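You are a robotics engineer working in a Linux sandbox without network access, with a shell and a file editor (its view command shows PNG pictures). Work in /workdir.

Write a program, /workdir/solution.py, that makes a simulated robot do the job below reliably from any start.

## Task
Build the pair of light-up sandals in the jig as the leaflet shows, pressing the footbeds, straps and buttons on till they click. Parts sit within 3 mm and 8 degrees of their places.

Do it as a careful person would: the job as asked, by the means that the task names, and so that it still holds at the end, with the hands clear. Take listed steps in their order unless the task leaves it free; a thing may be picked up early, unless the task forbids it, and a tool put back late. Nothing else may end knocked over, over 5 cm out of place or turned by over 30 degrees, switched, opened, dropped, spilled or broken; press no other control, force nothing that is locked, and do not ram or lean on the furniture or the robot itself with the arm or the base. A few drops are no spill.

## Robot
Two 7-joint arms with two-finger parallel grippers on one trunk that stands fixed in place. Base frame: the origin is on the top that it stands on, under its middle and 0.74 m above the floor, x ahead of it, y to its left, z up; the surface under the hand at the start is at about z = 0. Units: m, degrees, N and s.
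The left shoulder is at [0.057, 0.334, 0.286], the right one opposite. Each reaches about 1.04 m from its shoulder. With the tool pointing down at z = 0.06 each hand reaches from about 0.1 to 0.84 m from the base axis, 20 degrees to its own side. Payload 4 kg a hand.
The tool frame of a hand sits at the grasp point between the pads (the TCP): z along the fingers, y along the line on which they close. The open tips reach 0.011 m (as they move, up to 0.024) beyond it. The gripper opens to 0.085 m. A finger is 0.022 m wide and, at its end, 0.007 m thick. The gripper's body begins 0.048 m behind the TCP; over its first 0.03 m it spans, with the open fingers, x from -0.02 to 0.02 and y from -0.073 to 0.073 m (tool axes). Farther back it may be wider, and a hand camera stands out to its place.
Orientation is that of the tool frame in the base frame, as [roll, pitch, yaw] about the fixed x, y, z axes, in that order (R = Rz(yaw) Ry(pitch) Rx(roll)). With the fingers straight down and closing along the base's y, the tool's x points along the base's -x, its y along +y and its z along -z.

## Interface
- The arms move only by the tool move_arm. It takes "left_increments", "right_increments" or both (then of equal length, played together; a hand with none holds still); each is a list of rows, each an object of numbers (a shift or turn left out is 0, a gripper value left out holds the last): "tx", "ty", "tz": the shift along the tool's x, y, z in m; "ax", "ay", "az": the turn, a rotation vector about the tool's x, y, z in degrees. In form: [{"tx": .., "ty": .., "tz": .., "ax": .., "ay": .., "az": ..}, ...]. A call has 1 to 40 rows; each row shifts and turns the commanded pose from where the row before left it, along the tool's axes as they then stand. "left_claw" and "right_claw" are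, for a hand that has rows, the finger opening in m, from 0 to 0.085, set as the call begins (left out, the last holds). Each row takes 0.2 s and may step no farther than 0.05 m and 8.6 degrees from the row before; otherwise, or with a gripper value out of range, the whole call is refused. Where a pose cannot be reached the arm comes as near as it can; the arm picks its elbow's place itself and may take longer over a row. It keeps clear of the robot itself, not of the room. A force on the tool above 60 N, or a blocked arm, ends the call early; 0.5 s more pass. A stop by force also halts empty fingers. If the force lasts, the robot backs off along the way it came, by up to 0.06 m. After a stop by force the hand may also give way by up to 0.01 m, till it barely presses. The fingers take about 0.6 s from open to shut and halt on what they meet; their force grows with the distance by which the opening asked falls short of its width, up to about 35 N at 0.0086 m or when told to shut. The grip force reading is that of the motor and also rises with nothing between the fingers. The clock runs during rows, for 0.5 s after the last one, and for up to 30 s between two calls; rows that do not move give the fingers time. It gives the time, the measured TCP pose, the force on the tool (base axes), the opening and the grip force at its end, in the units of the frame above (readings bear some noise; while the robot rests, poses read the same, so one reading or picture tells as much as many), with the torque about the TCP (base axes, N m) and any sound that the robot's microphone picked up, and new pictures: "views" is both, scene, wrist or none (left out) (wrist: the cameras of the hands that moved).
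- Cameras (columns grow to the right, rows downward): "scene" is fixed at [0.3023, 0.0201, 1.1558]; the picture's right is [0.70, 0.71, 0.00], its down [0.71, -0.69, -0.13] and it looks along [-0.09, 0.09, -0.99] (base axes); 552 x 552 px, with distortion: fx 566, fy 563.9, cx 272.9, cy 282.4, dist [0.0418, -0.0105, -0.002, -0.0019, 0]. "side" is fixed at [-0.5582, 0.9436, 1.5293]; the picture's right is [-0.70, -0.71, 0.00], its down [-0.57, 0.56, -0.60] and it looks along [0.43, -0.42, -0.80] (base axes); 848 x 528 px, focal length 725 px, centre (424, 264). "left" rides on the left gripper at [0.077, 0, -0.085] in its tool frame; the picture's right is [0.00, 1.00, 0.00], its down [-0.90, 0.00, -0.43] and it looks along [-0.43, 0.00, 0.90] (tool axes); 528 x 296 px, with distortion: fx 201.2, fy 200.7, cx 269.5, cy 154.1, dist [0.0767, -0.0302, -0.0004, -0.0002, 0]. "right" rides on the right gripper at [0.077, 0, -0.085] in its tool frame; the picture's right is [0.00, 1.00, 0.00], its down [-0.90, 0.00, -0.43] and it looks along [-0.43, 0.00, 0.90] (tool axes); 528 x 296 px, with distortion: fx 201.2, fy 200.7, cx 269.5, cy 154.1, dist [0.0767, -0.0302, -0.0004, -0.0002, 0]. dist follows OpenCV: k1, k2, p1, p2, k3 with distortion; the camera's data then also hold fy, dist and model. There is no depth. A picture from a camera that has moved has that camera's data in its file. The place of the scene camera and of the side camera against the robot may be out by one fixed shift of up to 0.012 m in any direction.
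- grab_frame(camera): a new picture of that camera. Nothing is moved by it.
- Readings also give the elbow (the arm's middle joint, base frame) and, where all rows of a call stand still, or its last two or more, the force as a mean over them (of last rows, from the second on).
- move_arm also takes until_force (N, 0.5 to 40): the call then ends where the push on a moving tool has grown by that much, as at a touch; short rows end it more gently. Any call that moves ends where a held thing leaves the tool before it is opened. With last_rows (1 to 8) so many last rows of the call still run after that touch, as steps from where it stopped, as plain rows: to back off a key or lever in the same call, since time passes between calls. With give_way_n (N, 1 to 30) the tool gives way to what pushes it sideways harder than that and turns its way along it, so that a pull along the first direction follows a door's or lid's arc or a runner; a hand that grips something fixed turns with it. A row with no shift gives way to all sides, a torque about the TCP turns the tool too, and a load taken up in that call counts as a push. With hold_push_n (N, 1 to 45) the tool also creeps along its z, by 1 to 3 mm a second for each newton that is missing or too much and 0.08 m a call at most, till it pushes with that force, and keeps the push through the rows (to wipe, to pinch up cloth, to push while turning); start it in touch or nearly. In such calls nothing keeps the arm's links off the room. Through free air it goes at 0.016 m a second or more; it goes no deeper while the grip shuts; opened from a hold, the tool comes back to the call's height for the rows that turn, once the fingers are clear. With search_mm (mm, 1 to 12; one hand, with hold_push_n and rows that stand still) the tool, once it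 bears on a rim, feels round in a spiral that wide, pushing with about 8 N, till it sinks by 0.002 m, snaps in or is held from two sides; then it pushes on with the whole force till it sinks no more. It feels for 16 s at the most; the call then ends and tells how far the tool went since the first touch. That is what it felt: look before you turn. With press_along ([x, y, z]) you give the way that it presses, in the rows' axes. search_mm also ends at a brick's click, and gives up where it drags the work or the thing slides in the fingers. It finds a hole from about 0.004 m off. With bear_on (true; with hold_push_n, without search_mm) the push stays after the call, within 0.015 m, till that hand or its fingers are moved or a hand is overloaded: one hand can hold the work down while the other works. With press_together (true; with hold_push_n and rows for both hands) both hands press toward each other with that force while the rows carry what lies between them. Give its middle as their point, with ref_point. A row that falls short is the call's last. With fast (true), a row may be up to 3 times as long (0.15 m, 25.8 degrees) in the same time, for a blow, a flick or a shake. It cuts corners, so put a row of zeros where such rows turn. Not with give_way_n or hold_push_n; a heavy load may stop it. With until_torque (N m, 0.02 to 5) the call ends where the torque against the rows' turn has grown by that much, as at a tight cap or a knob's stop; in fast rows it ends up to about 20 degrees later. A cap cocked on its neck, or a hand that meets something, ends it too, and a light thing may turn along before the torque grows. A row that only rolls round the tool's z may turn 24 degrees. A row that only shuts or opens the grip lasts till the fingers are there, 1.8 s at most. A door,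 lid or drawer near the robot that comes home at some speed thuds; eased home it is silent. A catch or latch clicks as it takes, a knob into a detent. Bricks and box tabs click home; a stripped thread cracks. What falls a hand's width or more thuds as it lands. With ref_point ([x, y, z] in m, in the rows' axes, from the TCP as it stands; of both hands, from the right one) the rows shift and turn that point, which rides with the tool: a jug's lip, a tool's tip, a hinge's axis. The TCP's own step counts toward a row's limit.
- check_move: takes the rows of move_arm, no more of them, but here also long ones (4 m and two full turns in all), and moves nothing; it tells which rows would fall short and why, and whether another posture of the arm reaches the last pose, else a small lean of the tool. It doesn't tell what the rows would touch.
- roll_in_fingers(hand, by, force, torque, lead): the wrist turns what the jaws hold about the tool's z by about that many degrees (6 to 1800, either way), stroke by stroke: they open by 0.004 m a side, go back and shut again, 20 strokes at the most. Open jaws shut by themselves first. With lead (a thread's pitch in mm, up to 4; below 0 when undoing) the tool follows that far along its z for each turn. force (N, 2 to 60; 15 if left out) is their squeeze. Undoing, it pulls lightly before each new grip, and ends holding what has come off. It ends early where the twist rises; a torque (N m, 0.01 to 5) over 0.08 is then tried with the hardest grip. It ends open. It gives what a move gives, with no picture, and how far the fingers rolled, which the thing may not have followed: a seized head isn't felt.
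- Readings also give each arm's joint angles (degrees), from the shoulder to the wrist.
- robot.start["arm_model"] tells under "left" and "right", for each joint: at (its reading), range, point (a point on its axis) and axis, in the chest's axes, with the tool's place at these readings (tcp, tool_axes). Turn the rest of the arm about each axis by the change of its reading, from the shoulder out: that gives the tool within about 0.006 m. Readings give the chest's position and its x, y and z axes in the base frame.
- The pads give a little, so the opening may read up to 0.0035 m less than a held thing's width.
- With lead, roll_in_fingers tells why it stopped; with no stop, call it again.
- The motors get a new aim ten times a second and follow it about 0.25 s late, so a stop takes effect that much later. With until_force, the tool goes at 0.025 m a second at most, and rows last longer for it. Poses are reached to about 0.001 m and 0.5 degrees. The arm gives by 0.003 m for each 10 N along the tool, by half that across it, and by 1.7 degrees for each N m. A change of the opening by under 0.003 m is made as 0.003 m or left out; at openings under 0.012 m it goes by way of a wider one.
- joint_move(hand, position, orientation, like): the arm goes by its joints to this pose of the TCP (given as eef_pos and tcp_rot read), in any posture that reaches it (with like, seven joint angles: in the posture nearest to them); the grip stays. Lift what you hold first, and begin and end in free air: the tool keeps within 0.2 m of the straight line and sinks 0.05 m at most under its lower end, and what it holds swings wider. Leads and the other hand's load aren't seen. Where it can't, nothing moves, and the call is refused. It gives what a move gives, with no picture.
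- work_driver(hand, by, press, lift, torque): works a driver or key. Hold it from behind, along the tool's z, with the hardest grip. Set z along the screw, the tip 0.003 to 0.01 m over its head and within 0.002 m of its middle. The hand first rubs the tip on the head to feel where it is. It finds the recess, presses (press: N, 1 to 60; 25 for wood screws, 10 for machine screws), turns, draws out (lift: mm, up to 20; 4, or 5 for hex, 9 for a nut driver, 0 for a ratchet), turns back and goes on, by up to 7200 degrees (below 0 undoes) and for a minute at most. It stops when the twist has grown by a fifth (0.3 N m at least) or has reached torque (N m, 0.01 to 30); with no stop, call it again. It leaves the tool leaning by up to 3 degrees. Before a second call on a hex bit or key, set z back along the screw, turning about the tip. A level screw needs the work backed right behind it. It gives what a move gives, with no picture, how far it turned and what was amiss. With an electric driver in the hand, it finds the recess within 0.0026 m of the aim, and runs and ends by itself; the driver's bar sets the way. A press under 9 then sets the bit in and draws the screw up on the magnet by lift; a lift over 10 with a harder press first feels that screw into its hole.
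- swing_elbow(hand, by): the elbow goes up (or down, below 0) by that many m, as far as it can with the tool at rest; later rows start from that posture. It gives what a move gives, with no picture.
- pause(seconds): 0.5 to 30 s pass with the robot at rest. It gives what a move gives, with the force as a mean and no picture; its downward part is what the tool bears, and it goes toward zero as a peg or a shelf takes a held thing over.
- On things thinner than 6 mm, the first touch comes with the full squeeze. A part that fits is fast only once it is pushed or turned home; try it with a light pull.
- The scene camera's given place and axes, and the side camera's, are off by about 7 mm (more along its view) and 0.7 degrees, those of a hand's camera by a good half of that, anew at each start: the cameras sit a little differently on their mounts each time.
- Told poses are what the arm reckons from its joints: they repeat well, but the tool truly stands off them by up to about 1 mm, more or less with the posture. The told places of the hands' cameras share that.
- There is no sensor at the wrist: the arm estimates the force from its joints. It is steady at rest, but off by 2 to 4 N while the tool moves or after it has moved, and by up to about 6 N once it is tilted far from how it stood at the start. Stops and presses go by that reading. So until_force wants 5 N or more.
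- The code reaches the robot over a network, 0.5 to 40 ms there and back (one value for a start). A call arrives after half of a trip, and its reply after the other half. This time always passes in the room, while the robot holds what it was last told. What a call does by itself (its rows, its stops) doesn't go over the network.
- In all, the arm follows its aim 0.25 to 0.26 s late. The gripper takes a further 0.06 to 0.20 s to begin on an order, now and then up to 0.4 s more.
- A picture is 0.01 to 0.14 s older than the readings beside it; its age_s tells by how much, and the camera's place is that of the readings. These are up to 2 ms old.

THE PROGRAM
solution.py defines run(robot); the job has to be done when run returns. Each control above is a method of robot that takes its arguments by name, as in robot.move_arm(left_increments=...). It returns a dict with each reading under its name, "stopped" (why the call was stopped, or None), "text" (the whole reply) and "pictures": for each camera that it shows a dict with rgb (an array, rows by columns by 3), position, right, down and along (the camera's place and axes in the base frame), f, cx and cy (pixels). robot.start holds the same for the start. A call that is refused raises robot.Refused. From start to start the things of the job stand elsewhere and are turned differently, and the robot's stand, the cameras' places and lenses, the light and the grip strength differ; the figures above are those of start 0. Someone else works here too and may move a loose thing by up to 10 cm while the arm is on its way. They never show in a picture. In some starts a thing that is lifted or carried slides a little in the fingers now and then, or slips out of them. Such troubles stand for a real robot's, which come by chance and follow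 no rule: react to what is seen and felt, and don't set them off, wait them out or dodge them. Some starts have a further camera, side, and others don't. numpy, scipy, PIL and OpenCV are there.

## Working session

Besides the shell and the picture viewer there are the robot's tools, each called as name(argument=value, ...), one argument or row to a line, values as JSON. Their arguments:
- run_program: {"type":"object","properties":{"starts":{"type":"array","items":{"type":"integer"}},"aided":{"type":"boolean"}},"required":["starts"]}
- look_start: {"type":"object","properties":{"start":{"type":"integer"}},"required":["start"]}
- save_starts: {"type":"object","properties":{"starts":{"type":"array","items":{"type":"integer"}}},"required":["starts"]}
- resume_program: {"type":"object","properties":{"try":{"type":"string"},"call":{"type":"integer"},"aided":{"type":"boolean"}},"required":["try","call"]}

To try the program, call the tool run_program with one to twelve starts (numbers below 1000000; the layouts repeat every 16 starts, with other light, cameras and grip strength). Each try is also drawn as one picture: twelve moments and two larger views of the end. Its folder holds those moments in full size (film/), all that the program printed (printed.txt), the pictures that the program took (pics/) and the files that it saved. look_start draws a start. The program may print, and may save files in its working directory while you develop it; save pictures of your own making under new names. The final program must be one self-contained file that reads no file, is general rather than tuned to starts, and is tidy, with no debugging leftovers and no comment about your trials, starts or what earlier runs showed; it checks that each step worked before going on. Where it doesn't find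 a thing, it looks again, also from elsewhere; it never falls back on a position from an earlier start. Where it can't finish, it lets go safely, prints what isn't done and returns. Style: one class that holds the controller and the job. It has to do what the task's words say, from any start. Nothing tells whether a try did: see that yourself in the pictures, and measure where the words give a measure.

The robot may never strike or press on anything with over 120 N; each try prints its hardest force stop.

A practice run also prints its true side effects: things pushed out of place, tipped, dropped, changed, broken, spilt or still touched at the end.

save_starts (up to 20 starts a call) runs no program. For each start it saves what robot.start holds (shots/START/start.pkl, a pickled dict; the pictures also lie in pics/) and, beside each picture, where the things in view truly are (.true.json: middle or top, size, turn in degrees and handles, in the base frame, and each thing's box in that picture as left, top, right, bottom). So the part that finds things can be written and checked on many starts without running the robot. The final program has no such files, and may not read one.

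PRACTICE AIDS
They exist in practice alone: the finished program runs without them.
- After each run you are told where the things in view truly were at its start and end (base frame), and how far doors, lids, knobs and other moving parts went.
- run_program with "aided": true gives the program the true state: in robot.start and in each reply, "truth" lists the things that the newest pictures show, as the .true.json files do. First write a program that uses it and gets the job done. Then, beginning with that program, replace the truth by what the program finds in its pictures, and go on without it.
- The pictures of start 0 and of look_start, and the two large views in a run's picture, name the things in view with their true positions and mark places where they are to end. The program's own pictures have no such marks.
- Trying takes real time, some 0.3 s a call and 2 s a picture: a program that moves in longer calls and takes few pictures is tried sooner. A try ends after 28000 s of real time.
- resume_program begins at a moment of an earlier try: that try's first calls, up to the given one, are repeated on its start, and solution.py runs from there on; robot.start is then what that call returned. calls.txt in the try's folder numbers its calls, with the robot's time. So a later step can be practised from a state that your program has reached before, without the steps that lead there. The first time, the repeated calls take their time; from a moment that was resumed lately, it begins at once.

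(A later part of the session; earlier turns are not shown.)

```bash
cd /workdir && cat src/6_pick.py
```

```text
    # ------------------------------------------------------------ planning a grip

    def obstacles(self, parts, around):
        """Points on the jig and on these parts within the gripper's span of a place."""
        dots = np.vstack([carry(pose, model["dots"]) for model, pose in [(self.jig_model, self.jig), *self.bodies(parts)]])
        return dots[length((dots - around)[:, :2]) < np.minimum(0.11 + 2 * dots[:, 2], 0.2)]

    @staticmethod
    def finger_room(tool, width, dots):
        """Least distance of these points from the gripper as it straddles something of this width."""
        half, tip = width / 2 + MARGIN, tip_reach(width)
        x, y, z = carry(inv(tool), dots).T
        boxes = [(0, 0.011, half + 0.008, tip), (0, 0.009, half + 0.019, tip - 0.014), (0, 0.02, half + 0.032, tip - 0.036),
                 (0, 0.04, 0.073, -0.048), (0.078, 0.023, 0.025, -0.072), (-0.04, 0.028, 0.03, -0.097)]
        return math.sqrt(min(((abs(x - ahead) - deep).clip(0) ** 2 + (abs(y) - wide).clip(0) ** 2
                              + (z - end).clip(0) ** 2).min(initial=0.01) for ahead, deep, wide, end in boxes))

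    def fitting_holds(self, kind, poses, dots):
        """The holds in which a part that stands upright in one of these poses can be taken and then fitted.

        A hold has a cost, the tool's pose, the part's width, the span to be straddled, and the turn that the closing
        fingers give the part."""
        point, width, angle = kind["grip"]
        for pose, yaw in itertools.product(poses, (0, 180)):
            options = []
            for offset in (0, 0.004, -0.004):
                tool = pose @ frame(point, down(yaw + angle)) @ frame([offset, 0, -tip_reach(width)])
                room = self.finger_room(tool, width, dots)
                if room > 0.001:
                    options.append((150 * abs(offset) + 2 * math.exp(-room / 0.004), tool))
            if options:
                cost, tool = min(options, key=lambda option: option[0])
                yield dict(cost=cost, tool=tool, width=width, span=width, turn=frame(), final=True)

    def fetching_holds(self, kind, pose, dots, twists):
        """The holds in which a part can be taken however it lies, to be set down more nearly upright.

        Fingers that are twisted about the vertical turn a low part as they close. A tall part would topple, so they
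        are tilted sideways instead."""
        own = carry(pose, kind["model"]["dots"])
        for (point, width, angle), yaw, twisted, lean in itertools.product(
                kind["handles"], range(0, 360, min(kind["period"], 180)), twists, (0, 14, -14, 26, -26, 38, 47, *LEANS)):
            skew, roll = (0, twisted) if np.ptp(own[:, 2]) > 0.03 else (twisted, 0)
            handle, span = carry(pose, point), width + 0.0005 * abs(twisted)
            tip = tip_reach(width) - width / 2 * math.sin(math.radians(abs(roll)))
            swing = frame(handle, yaw=skew) @ frame(-handle)
            axis = (swing @ pose)[:3, :3] @ turn(Z, yaw + angle) @ Y
            slope, options = math.degrees(math.asin(np.clip(axis[2], -1, 1))) + roll, []
            if abs(slope) > 35 or span + 2 * MARGIN > OPEN or roll and not 0.008 < width < 0.03:
                continue
            rot = down(math.degrees(math.atan2(-axis[0], axis[1]))) @ turn(X, -slope) @ turn(Y, lean)
            for offset, depth in itertools.product((0, 0.004, -0.004, 0.008, -0.008), (0.007, 0.002, -0.001)):
                tool = frame(handle, rot) @ frame([offset, 0, depth - tip])
                tool = raised(tool, max(own[:, 2].min() + 0.002 - tip_height(tool, width), 0))
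                x, _, z = carry(inv(tool), handle)
                inset = 0.0047 - math.hypot(max(abs(x) - 0.0058, 0), max(z - tip + 0.0047, 0))
                if inset > -0.001:
                    options.append((landing(kind, inv(tool) @ swing @ pose, width)[0] + 100 * abs(x)
                                    + 2 * math.exp(-inset / 0.002), tool))
            for cost, tool in sorted(options, key=lambda option: option[0]):
                _, y, z = carry(inv(tool), own).T
                high = z < tip - 0.014 if width > 0.008 else own[:, 2] > tip_height(tool, width)
                near = np.vstack([dots, own[(abs(y) > span / 2 + 0.002) & high | (z < -0.045)]])
                room = self.finger_room(tool, span, near)
                if room > 0.001 and min(self.finger_room(raised(tool, 0.02), span, dots),
                                        self.finger_room(backed(tool, 0.06), span, near)) > 0.001:
                    cost += abs(lean) / 36 + (abs(slope) + abs(skew)) / 20 + 2 * math.exp(-room / 0.004)
                    yield dict(cost=cost, tool=tool, width=width, span=span, turn=swing, final=False)
                    break

    def rough_holds(self, kind, pose, dots):
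        """The holds in which a small part can be pinched anyhow, to be taken out of a tight spot."""
        own, width = carry(pose, kind["corners"]), np.ptp(kind["corners"], axis=0).min()
        for yaw, lean in itertools.product(range(0, 360, 15) if is_small(kind) else [], (0, 20, -20)):
            rot = down(yaw, lean)
            across = (own - middle(kind, pose)) @ rot[:, 1]
            centre, span = middle(kind, pose) + rot[:, 1] * (across.max() + across.min()) / 2, np.ptp(across)
            for depth, offset in itertools.product((0.002, -0.001, -0.004), (0, 0.005, -0.005, 0.01, -0.01)):
                tool = frame(centre, rot) @ frame([offset, 0, depth - tip_reach(width)])
                tool = raised(tool, max(own[:, 2].min() + 0.002 - tip_height(tool, width), 0))
                x, _, z = carry(inv(tool), kind["model"]["dots"] @ pose[:3, :3].T + pose[:3, 3]).T
                covered = ((abs(x) < 0.009) & (z < tip_reach(width) - 0.0015)).mean()
                if covered > 0.1 and min(self.finger_room(way, span, dots) for way in (tool, raised(tool, 0.02))) > 0.0012:
                    yield dict(cost=abs(lean) / 20 + 100 * span - 2 * math.log(covered), tool=tool, width=width,
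                               span=span, turn=frame(), final=False)
                    break

    def seat(self, side, kind):
        """Where a part belongs."""
        return self.jig @ frame(np.array([NEST_X[side], 0, NEST_FLOOR]) / 1000 + kind["seat"])

    def ways_in(self, side, kind, grip):
        """Paths of the tool down to the part's seat, for a part that lies so in the hand, and how crowded they are.

        Fingers well behind their proper place would catch on the outsole's rim, which narrows toward the heel."""
        seat, support = self.seat(side, kind), self.sandals[side].get(kind.get("stud"))
        dots = self.obstacles([part for part in self.built() if part is not support], seat[:3, 3])
        tools, (point, width, _) = [twin @ inv(grip) for twin in twins(kind, seat)], kind["grip"]
        rooms = np.array([self.finger_room(raised(tool, 0 if kind["force"] else kind["inside"]), width, dots)
                          for tool in tools])
        behind = [(inv(seat) @ tool)[1, 3] < point[1] - 0.0065 for tool in tools]
        return ([[raised(tool, LIFT - seat[2, 3]), tool] for tool in tools],
                np.where(behind, np.inf, 2 * np.exp(-rooms / 0.004)))

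    def onward_costs(self, side, kind, grips):
        """For each hand and each of these grips, the cost of taking the part to its seat."""
        paths, crowding = (np.concatenate(column) for column in zip(*(self.ways_in(side, kind, grip) for grip in grips)))
        return np.array([(self.rank(hand, paths, kind["grip"][1])[0] + crowding).reshape(len(grips), -1).min(1)
                         for hand in SIDES])

    def approach(self, side, part):
        """Bring a hand above the part, if possible in a hold in which it can fit it; gives the hand and the hold.

        The hold also tells how the part lies between the open fingers, and between the closed ones."""
        kind, pose = part["kind"], part["pose"]
        dots = self.obstacles([other for other in self.loose + self.built() if other is not part], pose[:3, 3])
        for holds in (self.fitting_holds(kind, twins(kind, pose) if side and on_bench(pose) else [], dots),
                      *(self.fetching_holds(kind, pose, dots, twists) for twists in ([0], [16, -16, 30, -30])),
                      self.rough_holds(kind, pose, dots)):
            holds = [dict(hold, lie=inv(hold["tool"]) @ pose, grip=inv(hold["tool"]) @ hold["turn"] @ pose) for hold in holds
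                     if all(length(twist(inv(hold["tool"]) @ tool) * np.repeat([20, 1], 3)) > 0.3 for tool in self.shunned)]
            if holds:
                costs, tools, spans, grips = ([hold[key] for hold in holds] for key in ("cost", "tool", "span", "grip"))
                costs = np.array(costs) + (self.onward_costs(side, kind, grips) if holds[0]["final"] else 0)
                reached = self.reach(SIDES, [[backed(tool, LIFT), tool, backed(tool, 0.04)] for tool in tools], costs,
                                     openings=np.array(spans) + 2 * MARGIN)
                if reached:
                    return reached[0], holds[reached[1]]
        self.shunned, self.hindrance = [], side and self.neighbour(part)
        if not self.hindrance:
            self.forget(part)
            self.lose(pose[:3, 3], fallen=bool(side) and not on_bench(pose))
        raise RuntimeError("no hand can get at it")

    def neighbour(self, part):
        """One of the loose parts that stand closest and highest around this one, or None."""
        options = [(0.0, None)]
        for other in self.loose:
            dots = carry(other["pose"], other["kind"]["model"]["dots"]) - middle(part["kind"], part["pose"])
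            if other is not part:
                options.append(((0.045 + 2 * dots[:, 2] - length(dots[:, :2])).max() * self.random.uniform(0.3, 1), other))
        return best_of(options)[1]

    # ------------------------------------------------------------ picking up and putting down

    def look_again(self, hand, part):
        """The part as a new picture shows it, or None."""
        view, kind = self.look(hand), part["kind"]
        self.forget(part)
        self.take_stock(view)
        for other in self.loose:
            if other["kind"] is kind and length((other["pose"] - part["pose"])[:3, 3]) < 0.02:
                return other
        pose, quality = self.fit(view, kind["model"], part["pose"], (3, 3, 0, 0, 0, 5 * (kind["period"] > 30)))
        if quality < 0.6 or any(self.overlap(other, part) for other in self.loose):
            return None
        self.loose.append(dict(part, pose=pose))
        return self.loose[-1]

    def hover(self, side, part):
        """Hold open fingers above the part, seen anew if it can be; gives the part, the hand and the hold."""
        for _ in range(4):
            hand, hold = self.approach(side, part)
            self.straddle = hold["span"] + 2 * MARGIN
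            self.move(hand, claw=self.straddle, rest=2)
            seen = self.look_again(hand, part) if on_bench(part["pose"]) else part
            if seen is None and any(self.overlap(other, part) for other in self.loose):
                break
            part = seen or part
            part["pose"] = min(twins(part["kind"], part["pose"]),
                               key=lambda pose: length(twist(inv(self.aim[hand] @ hold["lie"]) @ pose)[3:]))
            tool = part["pose"] @ inv(hold["lie"])
            miss = twist(inv(self.aim[hand]) @ backed(tool, LIFT))
            dots = self.obstacles([other for other in self.loose + self.built() if other is not part], tool[:3, 3])
            if length(miss[:3]) < 0.008 and length(miss[3:]) < 0.27 and self.finger_room(tool, hold["span"], dots) > 0.0005:
                return part, hand, hold
        self.lose(part["pose"][:3, 3])
        raise RuntimeError("it isn't where it was")

    def look_closely(self, hand, part):
        """The part with its pose as it is seen from just above; raises if it isn't there."""
        kind, pose, sure = part["kind"], part["pose"], any(part is other for other in self.loose)
        view = self.look(hand)
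        pose, quality = self.fit(view, kind["model"], pose, (2, 2, 0, 0, 0, 6 * (kind["period"] > 30)),
                                 (5, 3, 2) if sure else (8, 5, 3, 2))
        if "stud" in kind and self.hole_darkness([view], overturned(kind, pose)) > 0.25:
            self.forget(part)
            self.lose(pose[:3, 3], fallen=True)
            raise RuntimeError("it lies upside down")
        if quality < (0.4 if sure else 0.55):
            self.rise(hand)
            pose, part = part["pose"], sure and self.look_again(hand, part)
            if not part or length((part["pose"] - pose)[:3, 3]) > 0.002:
                puzzling = len(self.shunned) > 2
                self.forget(puzzling and part)
                self.lose(pose[:3, 3], fallen=puzzling)
                raise RuntimeError("it isn't where it was")
        part["pose"] = pose
        return part

    def pick(self, side, part):
        """Take the part up; tells whether the grip is one in which it can be fitted."""
        self.last_place = part["pose"][:3, 3]
        part, hand, hold = self.hover(side, part)
        kind, tool = part["kind"], part["pose"] @ inv(hold["lie"])
        self.shunned.append(tool)
        above = carry(part["pose"], kind["model"]["dots"])[:, 2].max() - tip_height(tool, hold["span"]) + 0.016
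        touched = self.move(hand, backed(tool, above), rest=1, until_force=7)
        if not touched and on_bench(part["pose"]):
            part = self.look_closely(hand, part)
            tool = part["pose"] @ inv(hold["lie"])
            self.move(hand, backed(tool, above))
        self.forget(part)
        way = [backed(tool, height) for height in np.linspace(above, 0, min(math.ceil(above / 0.004), 30) + 1)[1:]]
        if touched or self.play(hand, way, until_force=7) or not self.grasp(hand, kind, hold, tool):
            self.doubted = part["pose"][2, :3]
            self.lose(part["pose"][:3, 3], fallen=True)
            raise RuntimeError("the fingers didn't get hold of it")
        self.move(hand, raised(self.aim[hand], 0.01), step=0.004)
        self.rise(hand)
        self.shunned = []
        if hold["final"]:
            self.see_load(self.look(hand), 0.0025)
        return hold["final"]

    def grasp(self, hand, kind, hold, tool):
        """Close the fingers, which are meant to be at this tool pose; tells whether they hold the part.

        As a soft part gives way the robot may take it for lost and halt the fingers; they are then told anew."""
        claw = hold["width"] - SQUEEZE
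        for _ in range(6):
            before = self.opening(hand)
            if self.move(hand, claw=claw, rest=3):
                claw = min(claw, self.opening(hand) - LEAST_STROKE)
            elif abs(self.opening(hand) - before) < 0.0004:
                break
        miss = self.opening(hand) - hold["width"]
        proper = -0.003 < miss < 0.0012 if is_small(kind) else miss < 0.005
        if self.is_empty(hand) or not proper and (hold["final"] or not is_small(kind)):
            return False
        grip = nudge(twist(inv(self.tool(hand)) @ tool) * [1, 0, 1, 0, 1, 0]) @ hold["grip"]
        self.held = dict(hand=hand, kind=kind, grip=grip, width=hold["width"], gap=self.opening(hand),
                         trusted=not is_small(kind) or proper and on_bench(tool @ hold["lie"]))
        self.feel_load()
        return True

    def is_empty(self, hand):
        return self.reading[hand + "_finger_force"] < 1.5 or self.opening(hand) < 0.0012

    def feel_load(self):
        """Follow the held part as it squashes or springs back between the fingers; raises if it is gone."""
        held, hand = self.held, self.held["hand"]
        force, gap = self.reading[hand + "_finger_force"], self.opening(hand)
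        if self.is_empty(hand):
            self.held = None
            self.move(hand, claw=gap - SQUEEZE, rest=3)
            if not self.is_empty(hand):
                self.held = dict(held, trusted=False)
                raise RuntimeError("it has slid in the fingers")
            self.lose(self.tool(hand)[:3, 3], fallen=True)
            raise RuntimeError("it slipped out of the fingers")
        grip = raised(held["grip"], tip_reach(gap) - tip_reach(held["gap"]))
        share = min((gap + force / PAD_STIFFNESS) / held["width"], 1)
        held.update(grip=grip, gap=gap, model=squashed(held["kind"]["model"], grip, share))

    def see_load(self, view, limit):
        """Update how the part lies in the hand from this picture; raises if it has shifted by more than the limit."""
        held, tool = self.held, view["tool"]
        before, tips = tool @ held["grip"], tool @ frame(tip_reach(held["gap"]) * Z)
        spread = ((0.7, 0.5, 0.1, 0.2, 0.4, 1) if held["kind"]["period"] == 360 else
                  (0.7, 0.03, 0.05, 0.03, 0.2, 0.03 if is_small(held["kind"]) else 0.4))
        pose, quality = self.fit(view, held["model"], before, spread, (4, 3, 2), tips)
        if quality > 0.3:
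            held["grip"], view["hiders"][1] = inv(tool) @ pose, (held["model"], pose)
            if length((pose @ inv(before) @ tips - tips)[:3, 3]) > limit:
                raise RuntimeError("it has slid in the fingers")

    def let_go(self, hand):
        self.held = None
        self.move(hand, claw=max(self.straddle, self.opening(hand)), rest=2)
        self.rise(hand)

    def rise(self, hand):
        """Go up, slowly at first, to the height for travelling; empty fingers first draw back along themselves."""
        centres, radii = self.balls(hand, self.joints(hand)[None], self.opening(hand))
        missing, way = LIFT - (centres[0, :, 2] - radii).min(), raised if self.held else backed
        if missing > 0.006:
            heights = np.r_[0.004, 0.009, 0.015, np.arange(0.03, missing, 0.02), missing, missing].clip(0, missing)
            self.play(hand, [way(self.aim[hand], height) for height in heights])

    def get_clear(self):
        """Free the working hand from whatever it was doing; it keeps what it holds properly."""
        if self.active and self.held:
            self.rise(self.active)
        elif self.active:
            self.let_go(self.active)

    def free_poses(self, kind, rest):
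        """Poses on the bench in which a part that rests so would lie clear of everything, with their costs."""
        tree = cKDTree(np.vstack([carry(pose, model["dots"])[:, :2] for model, pose in
                                  [(self.jig_model, self.jig), *self.bodies(self.loose + self.built())]]))
        dots = carry(rest, kind["model"]["dots"][::len(kind["model"]["dots"]) // 60 + 1])
        for cell, unseen in zip(self.cells, self.unseen):
            place = carry(self.jig, cell) * [1, 1, 0]
            if abs(cell[1]) < 0.25 and abs(cell[0]) < 0.55 and abs(cell[:2]).max() > 0.12:
                spans = [length((place - arm["shoulder"])[:2]) for arm in self.arms.values()]
                for yaw in range(0, 360, 45):
                    points = carry(frame(place, yaw=yaw), dots)
                    room = min(tree.query(points[:, :2])[0].min(), self.room_gap(points).min())
                    if room > 0.015:
                        awkward = sum(max(0.3 - span, span - 0.62, 0) for span in spans)
                        yield 10 * awkward + unseen + 2 * math.exp(-room / 0.02), frame(place, yaw=yaw) @ rest

    def set_aside(self, side):
        """Put the held part down on a free spot, as nearly upright as the hand can lean.

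        If it is upright and meant for a side, the spot is one from which a hand can take it to its seat."""
        hand, kind, grip, width = (self.held[key] for key in ("hand", "kind", "grip", "width"))
        for attempt in range(8):
            _, rest, fall = landing(kind, grip, width, 1 - attempt // 2 * 0.2)
            upright = rest[2, 2] > 0.985
            spots = sorted(self.free_poses(kind, rest), key=lambda spot: spot[0] + self.random.uniform(0, 0.5 + attempt))
            paths, costs, regrips = [], [], []
            for cost, pose in spots[:120]:
                tool, dots = raised(pose @ inv(grip), fall), self.obstacles(self.loose + self.built(), pose[:3, 3])
                flat = frame(pose[:3, 3] * [1, 1, 0], yaw=heading(pose))
                holds = list(self.fitting_holds(kind, [flat], dots))
                if len(holds) == 2 and self.finger_room(tool, width, dots) > 0.006:
                    paths.append([raised(tool, LIFT), tool, backed(tool, 0.04)])
                    costs.append(cost + holds[0]["cost"])
                    regrips += [[raised(hold["tool"], LIFT), hold["tool"]] for hold in holds]
                    next_grips = [inv(hold["tool"]) @ flat for hold in holds]
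            if paths and side and upright:
                again = np.array([self.rank(other, regrips, OPEN)[0].reshape(-1, 2) for other in SIDES])
                costs = costs + (again + self.onward_costs(side, kind, next_grips)[:, None]).min((0, 2)).clip(0, 20)
            reached = paths and self.reach([hand], paths, np.array(costs))
            if reached and self.put_down(paths[reached[1]][1], upright):
                return
        raise RuntimeError("there is no free spot for it")

    def put_down(self, tool, upright):
        """Lower the held part to the bench and let go of it, unless a new picture shows something in the way."""
        hand, kind, width, pose = self.held["hand"], self.held["kind"], self.held["width"], tool @ self.held["grip"]
        self.take_stock(self.look(hand))
        dots = self.obstacles(self.loose, tool[:3, 3])
        gap = cKDTree(carry(pose, kind["model"]["dots"])[:, :2]).query(dots[:, :2])[0].min(initial=1)
        if gap < 0.008 or self.finger_room(tool, width, dots) < 0.003:
            return False
        self.move(hand, raised(tool, 0.025))
        self.move(hand, raised(tool, -0.006), step=0.003, until_force=5)
        self.last_place = pose[:3, 3] * [1, 1, 0]
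        if upright and self.held["trusted"] and abs(self.tool(hand) - tool)[2, 3] < 0.004:
            self.loose.append(dict(kind=kind, pose=frame(self.last_place, yaw=heading(pose)), worth=1.0))
        else:
            self.lose(self.last_place, fallen=True)
        self.held = None
        self.move(hand, claw=max(width, self.opening(hand) + LEAST_STROKE), rest=3)
        self.let_go(hand)
        return True
```

```bash
cd /workdir && cat src/7_place.py src/9_end.py
```

```text
    # ------------------------------------------------------------ fitting a part

    def see_seat(self, view, side, kind, seat):
        """The seat as this picture shows it, or None; judged by what the part goes into or onto, or by its neighbour."""
        shift, sandal = seat @ inv(self.seat(side, kind)), self.sandals[side]
        side = side if sandal else self.other(side)
        support = self.sandals[side].get(kind.get("stud", side + " outsole"))
        model, before = (support["kind"]["model"], support["pose"]) if support else (self.jig_model, self.jig)
        if sandal and "stud" not in kind:
            model = outsole_shape(side, min(len(sandal) - 1, 3))
        others = [(part["kind"]["model"], shift @ part["pose"]) for part in self.built() if part is not support]
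        pose, quality = self.fit(view, model, shift @ before, (1.5, 1.5, 0.1, 0.03, 0.03, 1), others=others)
        return pose @ inv(before) @ inv(shift) @ seat if quality > 0.3 else None

    def home(self, hand, kind, seat):
        """The pose of the tool at which the held part would sit in this seat."""
        return min((twin @ inv(self.held["grip"]) for twin in twins(kind, seat)),
                   key=lambda tool: length(twist(inv(self.aim[hand]) @ tool)[3:]))

    def align(self, side, hand, kind):
        """Hold the part just above its seat, looking at both from afar and from near; gives the seat as it was seen.

        From afar the part may hide its seat, and near its pocket an inlay's edges can't be told from the pocket's."""
        view, seat = self.look(hand), self.seat(side, kind)
        self.see_load(view, 0.0018)
        seen = self.see_seat(view, side, kind, seat)
        seat = seat if seen is None else seen
        home = self.home(hand, kind, seat)
        self.move(hand, raised(home, kind["entry"] + 0.03))
        if self.move(hand, raised(home, kind["entry"] + 0.008), step=0.005, rest=3, until_force=7):
            raise RuntimeError("something is in the way")
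        view = self.look(hand)
        if kind["force"]:
            self.see_load(view, 0.0018)
        seat = self.see_seat(view, side, kind, seat)
        if seat is None:
            raise RuntimeError("its seat isn't where it should be")
        return seat

    def enter(self, hand, kind, home):
        """Lower the part over its seat, at one spot after the other, till it goes past the rim."""
        for x, y in [(0, 0), *circle(0.0009, 6)[[0, 3, 1, 4, 2, 5]], *circle(0.0018, 12)]:
            spot = home @ frame([x, y, 0])
            self.move(hand, raised(spot, kind["entry"] + 0.0034))
            if self.sink(hand, raised(spot, kind["inside"])):
                return
            self.move(hand, raised(self.aim[hand], 0.004))
        self.held["trusted"], self.doubted = False, Z
        raise RuntimeError("it doesn't go into its seat")

    def push(self, hand, force):
        """Push straight down till a click is heard or the force is reached, then ease off."""
        for _ in range(round(force / STIFFNESS / 0.002) + 3):
            if self.clicked or self.lag(hand) * STIFFNESS > force:
                break
            self.move(hand, raised(self.aim[hand], -0.002))
        self.move(hand, raised(self.aim[hand], max(self.lag(hand) - 0.0005, 0)), step=0.004)

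    def press_from_above(self, hand, kind, seat, force):
        """Press on the part with the finger tips; gives how far it then stands above its seat."""
        y, top, opening = kind["top"]
        tool = frame(carry(seat, np.array([0, y, top + tip_reach(opening)])), self.aim[hand][:3, :3])
        self.move(hand, raised(tool, 0.035), claw=opening, rest=3)
        self.move(hand, raised(tool, -0.001), step=0.004, until_force=7)
        self.push(hand, force)
        height = (self.tool(hand) - tool)[2, 3]
        self.rise(hand)
        return height

    def confirm(self, side, hand, kind, seat):
        """Count the part as fitted if it clicks or lies flush and, if it is an outsole, is seen in its nest."""
        if not kind["clicks"]:
            fitted = self.press_from_above(hand, kind, seat, 7) < 0.001
        else:
            if not self.clicked:
                self.press_from_above(hand, kind, seat, 38)
            fitted, self.clicked = self.clicked, False
        if fitted and not self.sandals[side]:
            pose, quality = self.fit(self.look(hand), kind["model"], seat, (1.5, 1.5, 0.1, 0.03, 0.03, 3),
                                     others=self.bodies(self.built()))
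            fitted = quality > 0.5 and length((pose - seat)[:3, 3]) < 0.003
        if fitted:
            self.sandals[side][kind["name"]] = dict(kind=kind, pose=self.seat(side, kind))
        return fitted

    def place(self, side):
        """Bring the held part into its seat and push it home."""
        hand, kind = self.held["hand"], self.held["kind"]
        if not self.reach([hand], *self.ways_in(side, kind, self.held["grip"])):
            raise RuntimeError("the hand can't get to its seat")
        seat, self.clicked = self.align(side, hand, kind), False
        self.enter(hand, kind, self.home(hand, kind, seat))
        if kind["force"]:
            self.push(hand, kind["force"])
        else:
            self.straddle = self.held["width"] + LEAST_STROKE
        self.let_go(hand)
        if not self.confirm(side, hand, kind, seat):
            self.lose(seat[:3, 3], fallen=True)
            raise RuntimeError("it doesn't sit in its seat")

    def check_seats(self, kind):
        """If a part that clicks was lost over an empty seat, see whether it rests there, and if so take it into stock."""
        for side, name in self.todo():
            seat = raised(self.seat(side, kind), 0.002)
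            if self.fallen and name == kind["name"] and length((seat[:3, 3] - self.last_place)[:2]) < 0.05:
                view = self.vantage(SIDES, middle(kind, seat), 0.15 + 0.5 * np.ptp(kind["corners"]), 0, 15)
                pose, quality = (self.fit(view, kind["model"], seat, (1, 1, 1, 0.5, 0.5, 3), others=self.bodies(self.built()))
                                 if view else (seat, 0))
                if quality > 0.5:
                    self.loose.append(dict(kind=kind, pose=pose, worth=2.0))
                    self.fallen = False

    def settle(self, part):
        """If the part has fallen into an empty seat, press it home; tells whether it sits there now."""
        kind, pose = part["kind"], part["pose"]
        reach, swing, upright = (0.003, 6, 0.97) if kind["force"] else (0.008, 25, 0.8)
        for side, name in self.todo():
            seat = self.seat(side, kind)
            miss = middle(kind, pose) - middle(kind, seat)
            turned = abs(wrap(heading(pose) - heading(seat), kind["period"])) * (kind["period"] > 30)
            if (name == kind["name"] and length(miss[:2]) < reach and abs(miss[2]) < kind["entry"] + 0.004
                    and turned < swing and pose[2, 2] > upright):
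                grip = inv(frame((kind["top"][1] + tip_reach(0)) * Z, down(90)))
                reached, self.clicked = self.reach(SIDES, *self.ways_in(side, kind, grip)), False
                if reached and self.confirm(side, reached[0], kind, seat):
                    self.forget(part)
                    return True
        return False

    # ------------------------------------------------------------ the job

    def install(self, side, kind):
        """Bring a part of this kind to its seat, beginning again from wherever it lies after a mishap."""
        self.last_place, self.shunned = carry(self.jig, X * (-0.4 if side == "left" else 0.4)), []
        for _ in range(20):
            try:
                self.get_clear()
                if self.held:
                    self.set_aside(side if self.held["kind"] is kind else None)
                hindrance, self.hindrance = self.hindrance, None
                if hindrance:
                    self.pick(None, hindrance)
                    continue
                if kind["clicks"]:
                    self.check_seats(kind)
                part = self.find(kind)
                if part is None:
                    break
                if not self.settle(part) and self.pick(side, part):
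                    self.place(side)
                if kind["name"] in self.sandals[side]:
                    return
            except self.troubles as trouble:
                self.note(f"{kind['name']} for the {side} sandal: {trouble}")
        raise RuntimeError(f"the {kind['name']} for the {side} sandal couldn't be fitted")

    def todo(self):
        return [(side, step.format(side)) for step in STEPS for side in SIDES
                if step.format(side) not in self.sandals[side]]

    def prepare(self):
        """Find the jig and the leaflet, learn how both hands' cameras sit, and find the parts."""
        views = [self.as_view(name, picture) for name, picture in self.robot.start["pictures"].items()]
        self.find_jig(views)
        views = self.find_leaflet([view for view in views if view["name"] in SIDES])
        self.park("right")
        close_ups = self.calibrate("left") + self.calibrate("right")
        self.find_leaflet([dict(view, camera=view["tool"] @ self.mount[view["name"]]) for view in views])
        for view in close_ups:
            self.take_stock(view)
        self.survey()

    def finish(self):
        """Put down what is still in the hand, if need be right where it is, and take the hands clear."""
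        for attempt in range(4):
            try:
                self.get_clear()
                if self.held and attempt < 2:
                    self.set_aside(None)
                elif self.held:
                    self.move(self.active, raised(self.aim[self.active], -0.3), step=0.008, until_force=6)
                    self.let_go(self.active)
                return self.active and self.park(self.active)
            except self.troubles as trouble:
                self.note(trouble)

    def build(self):
        try:
            self.prepare()
            while self.todo():
                side, name = self.todo()[0]
                self.install(side, self.kinds[name])
        except self.troubles as trouble:
            self.note(trouble)
        self.finish()
        left = [f"{name} of the {side} sandal" for side, name in self.todo()]
        self.note("not done: " + ", ".join(left) if left else "both sandals are built")


def run(robot):
    Cobbler(robot).build()
```

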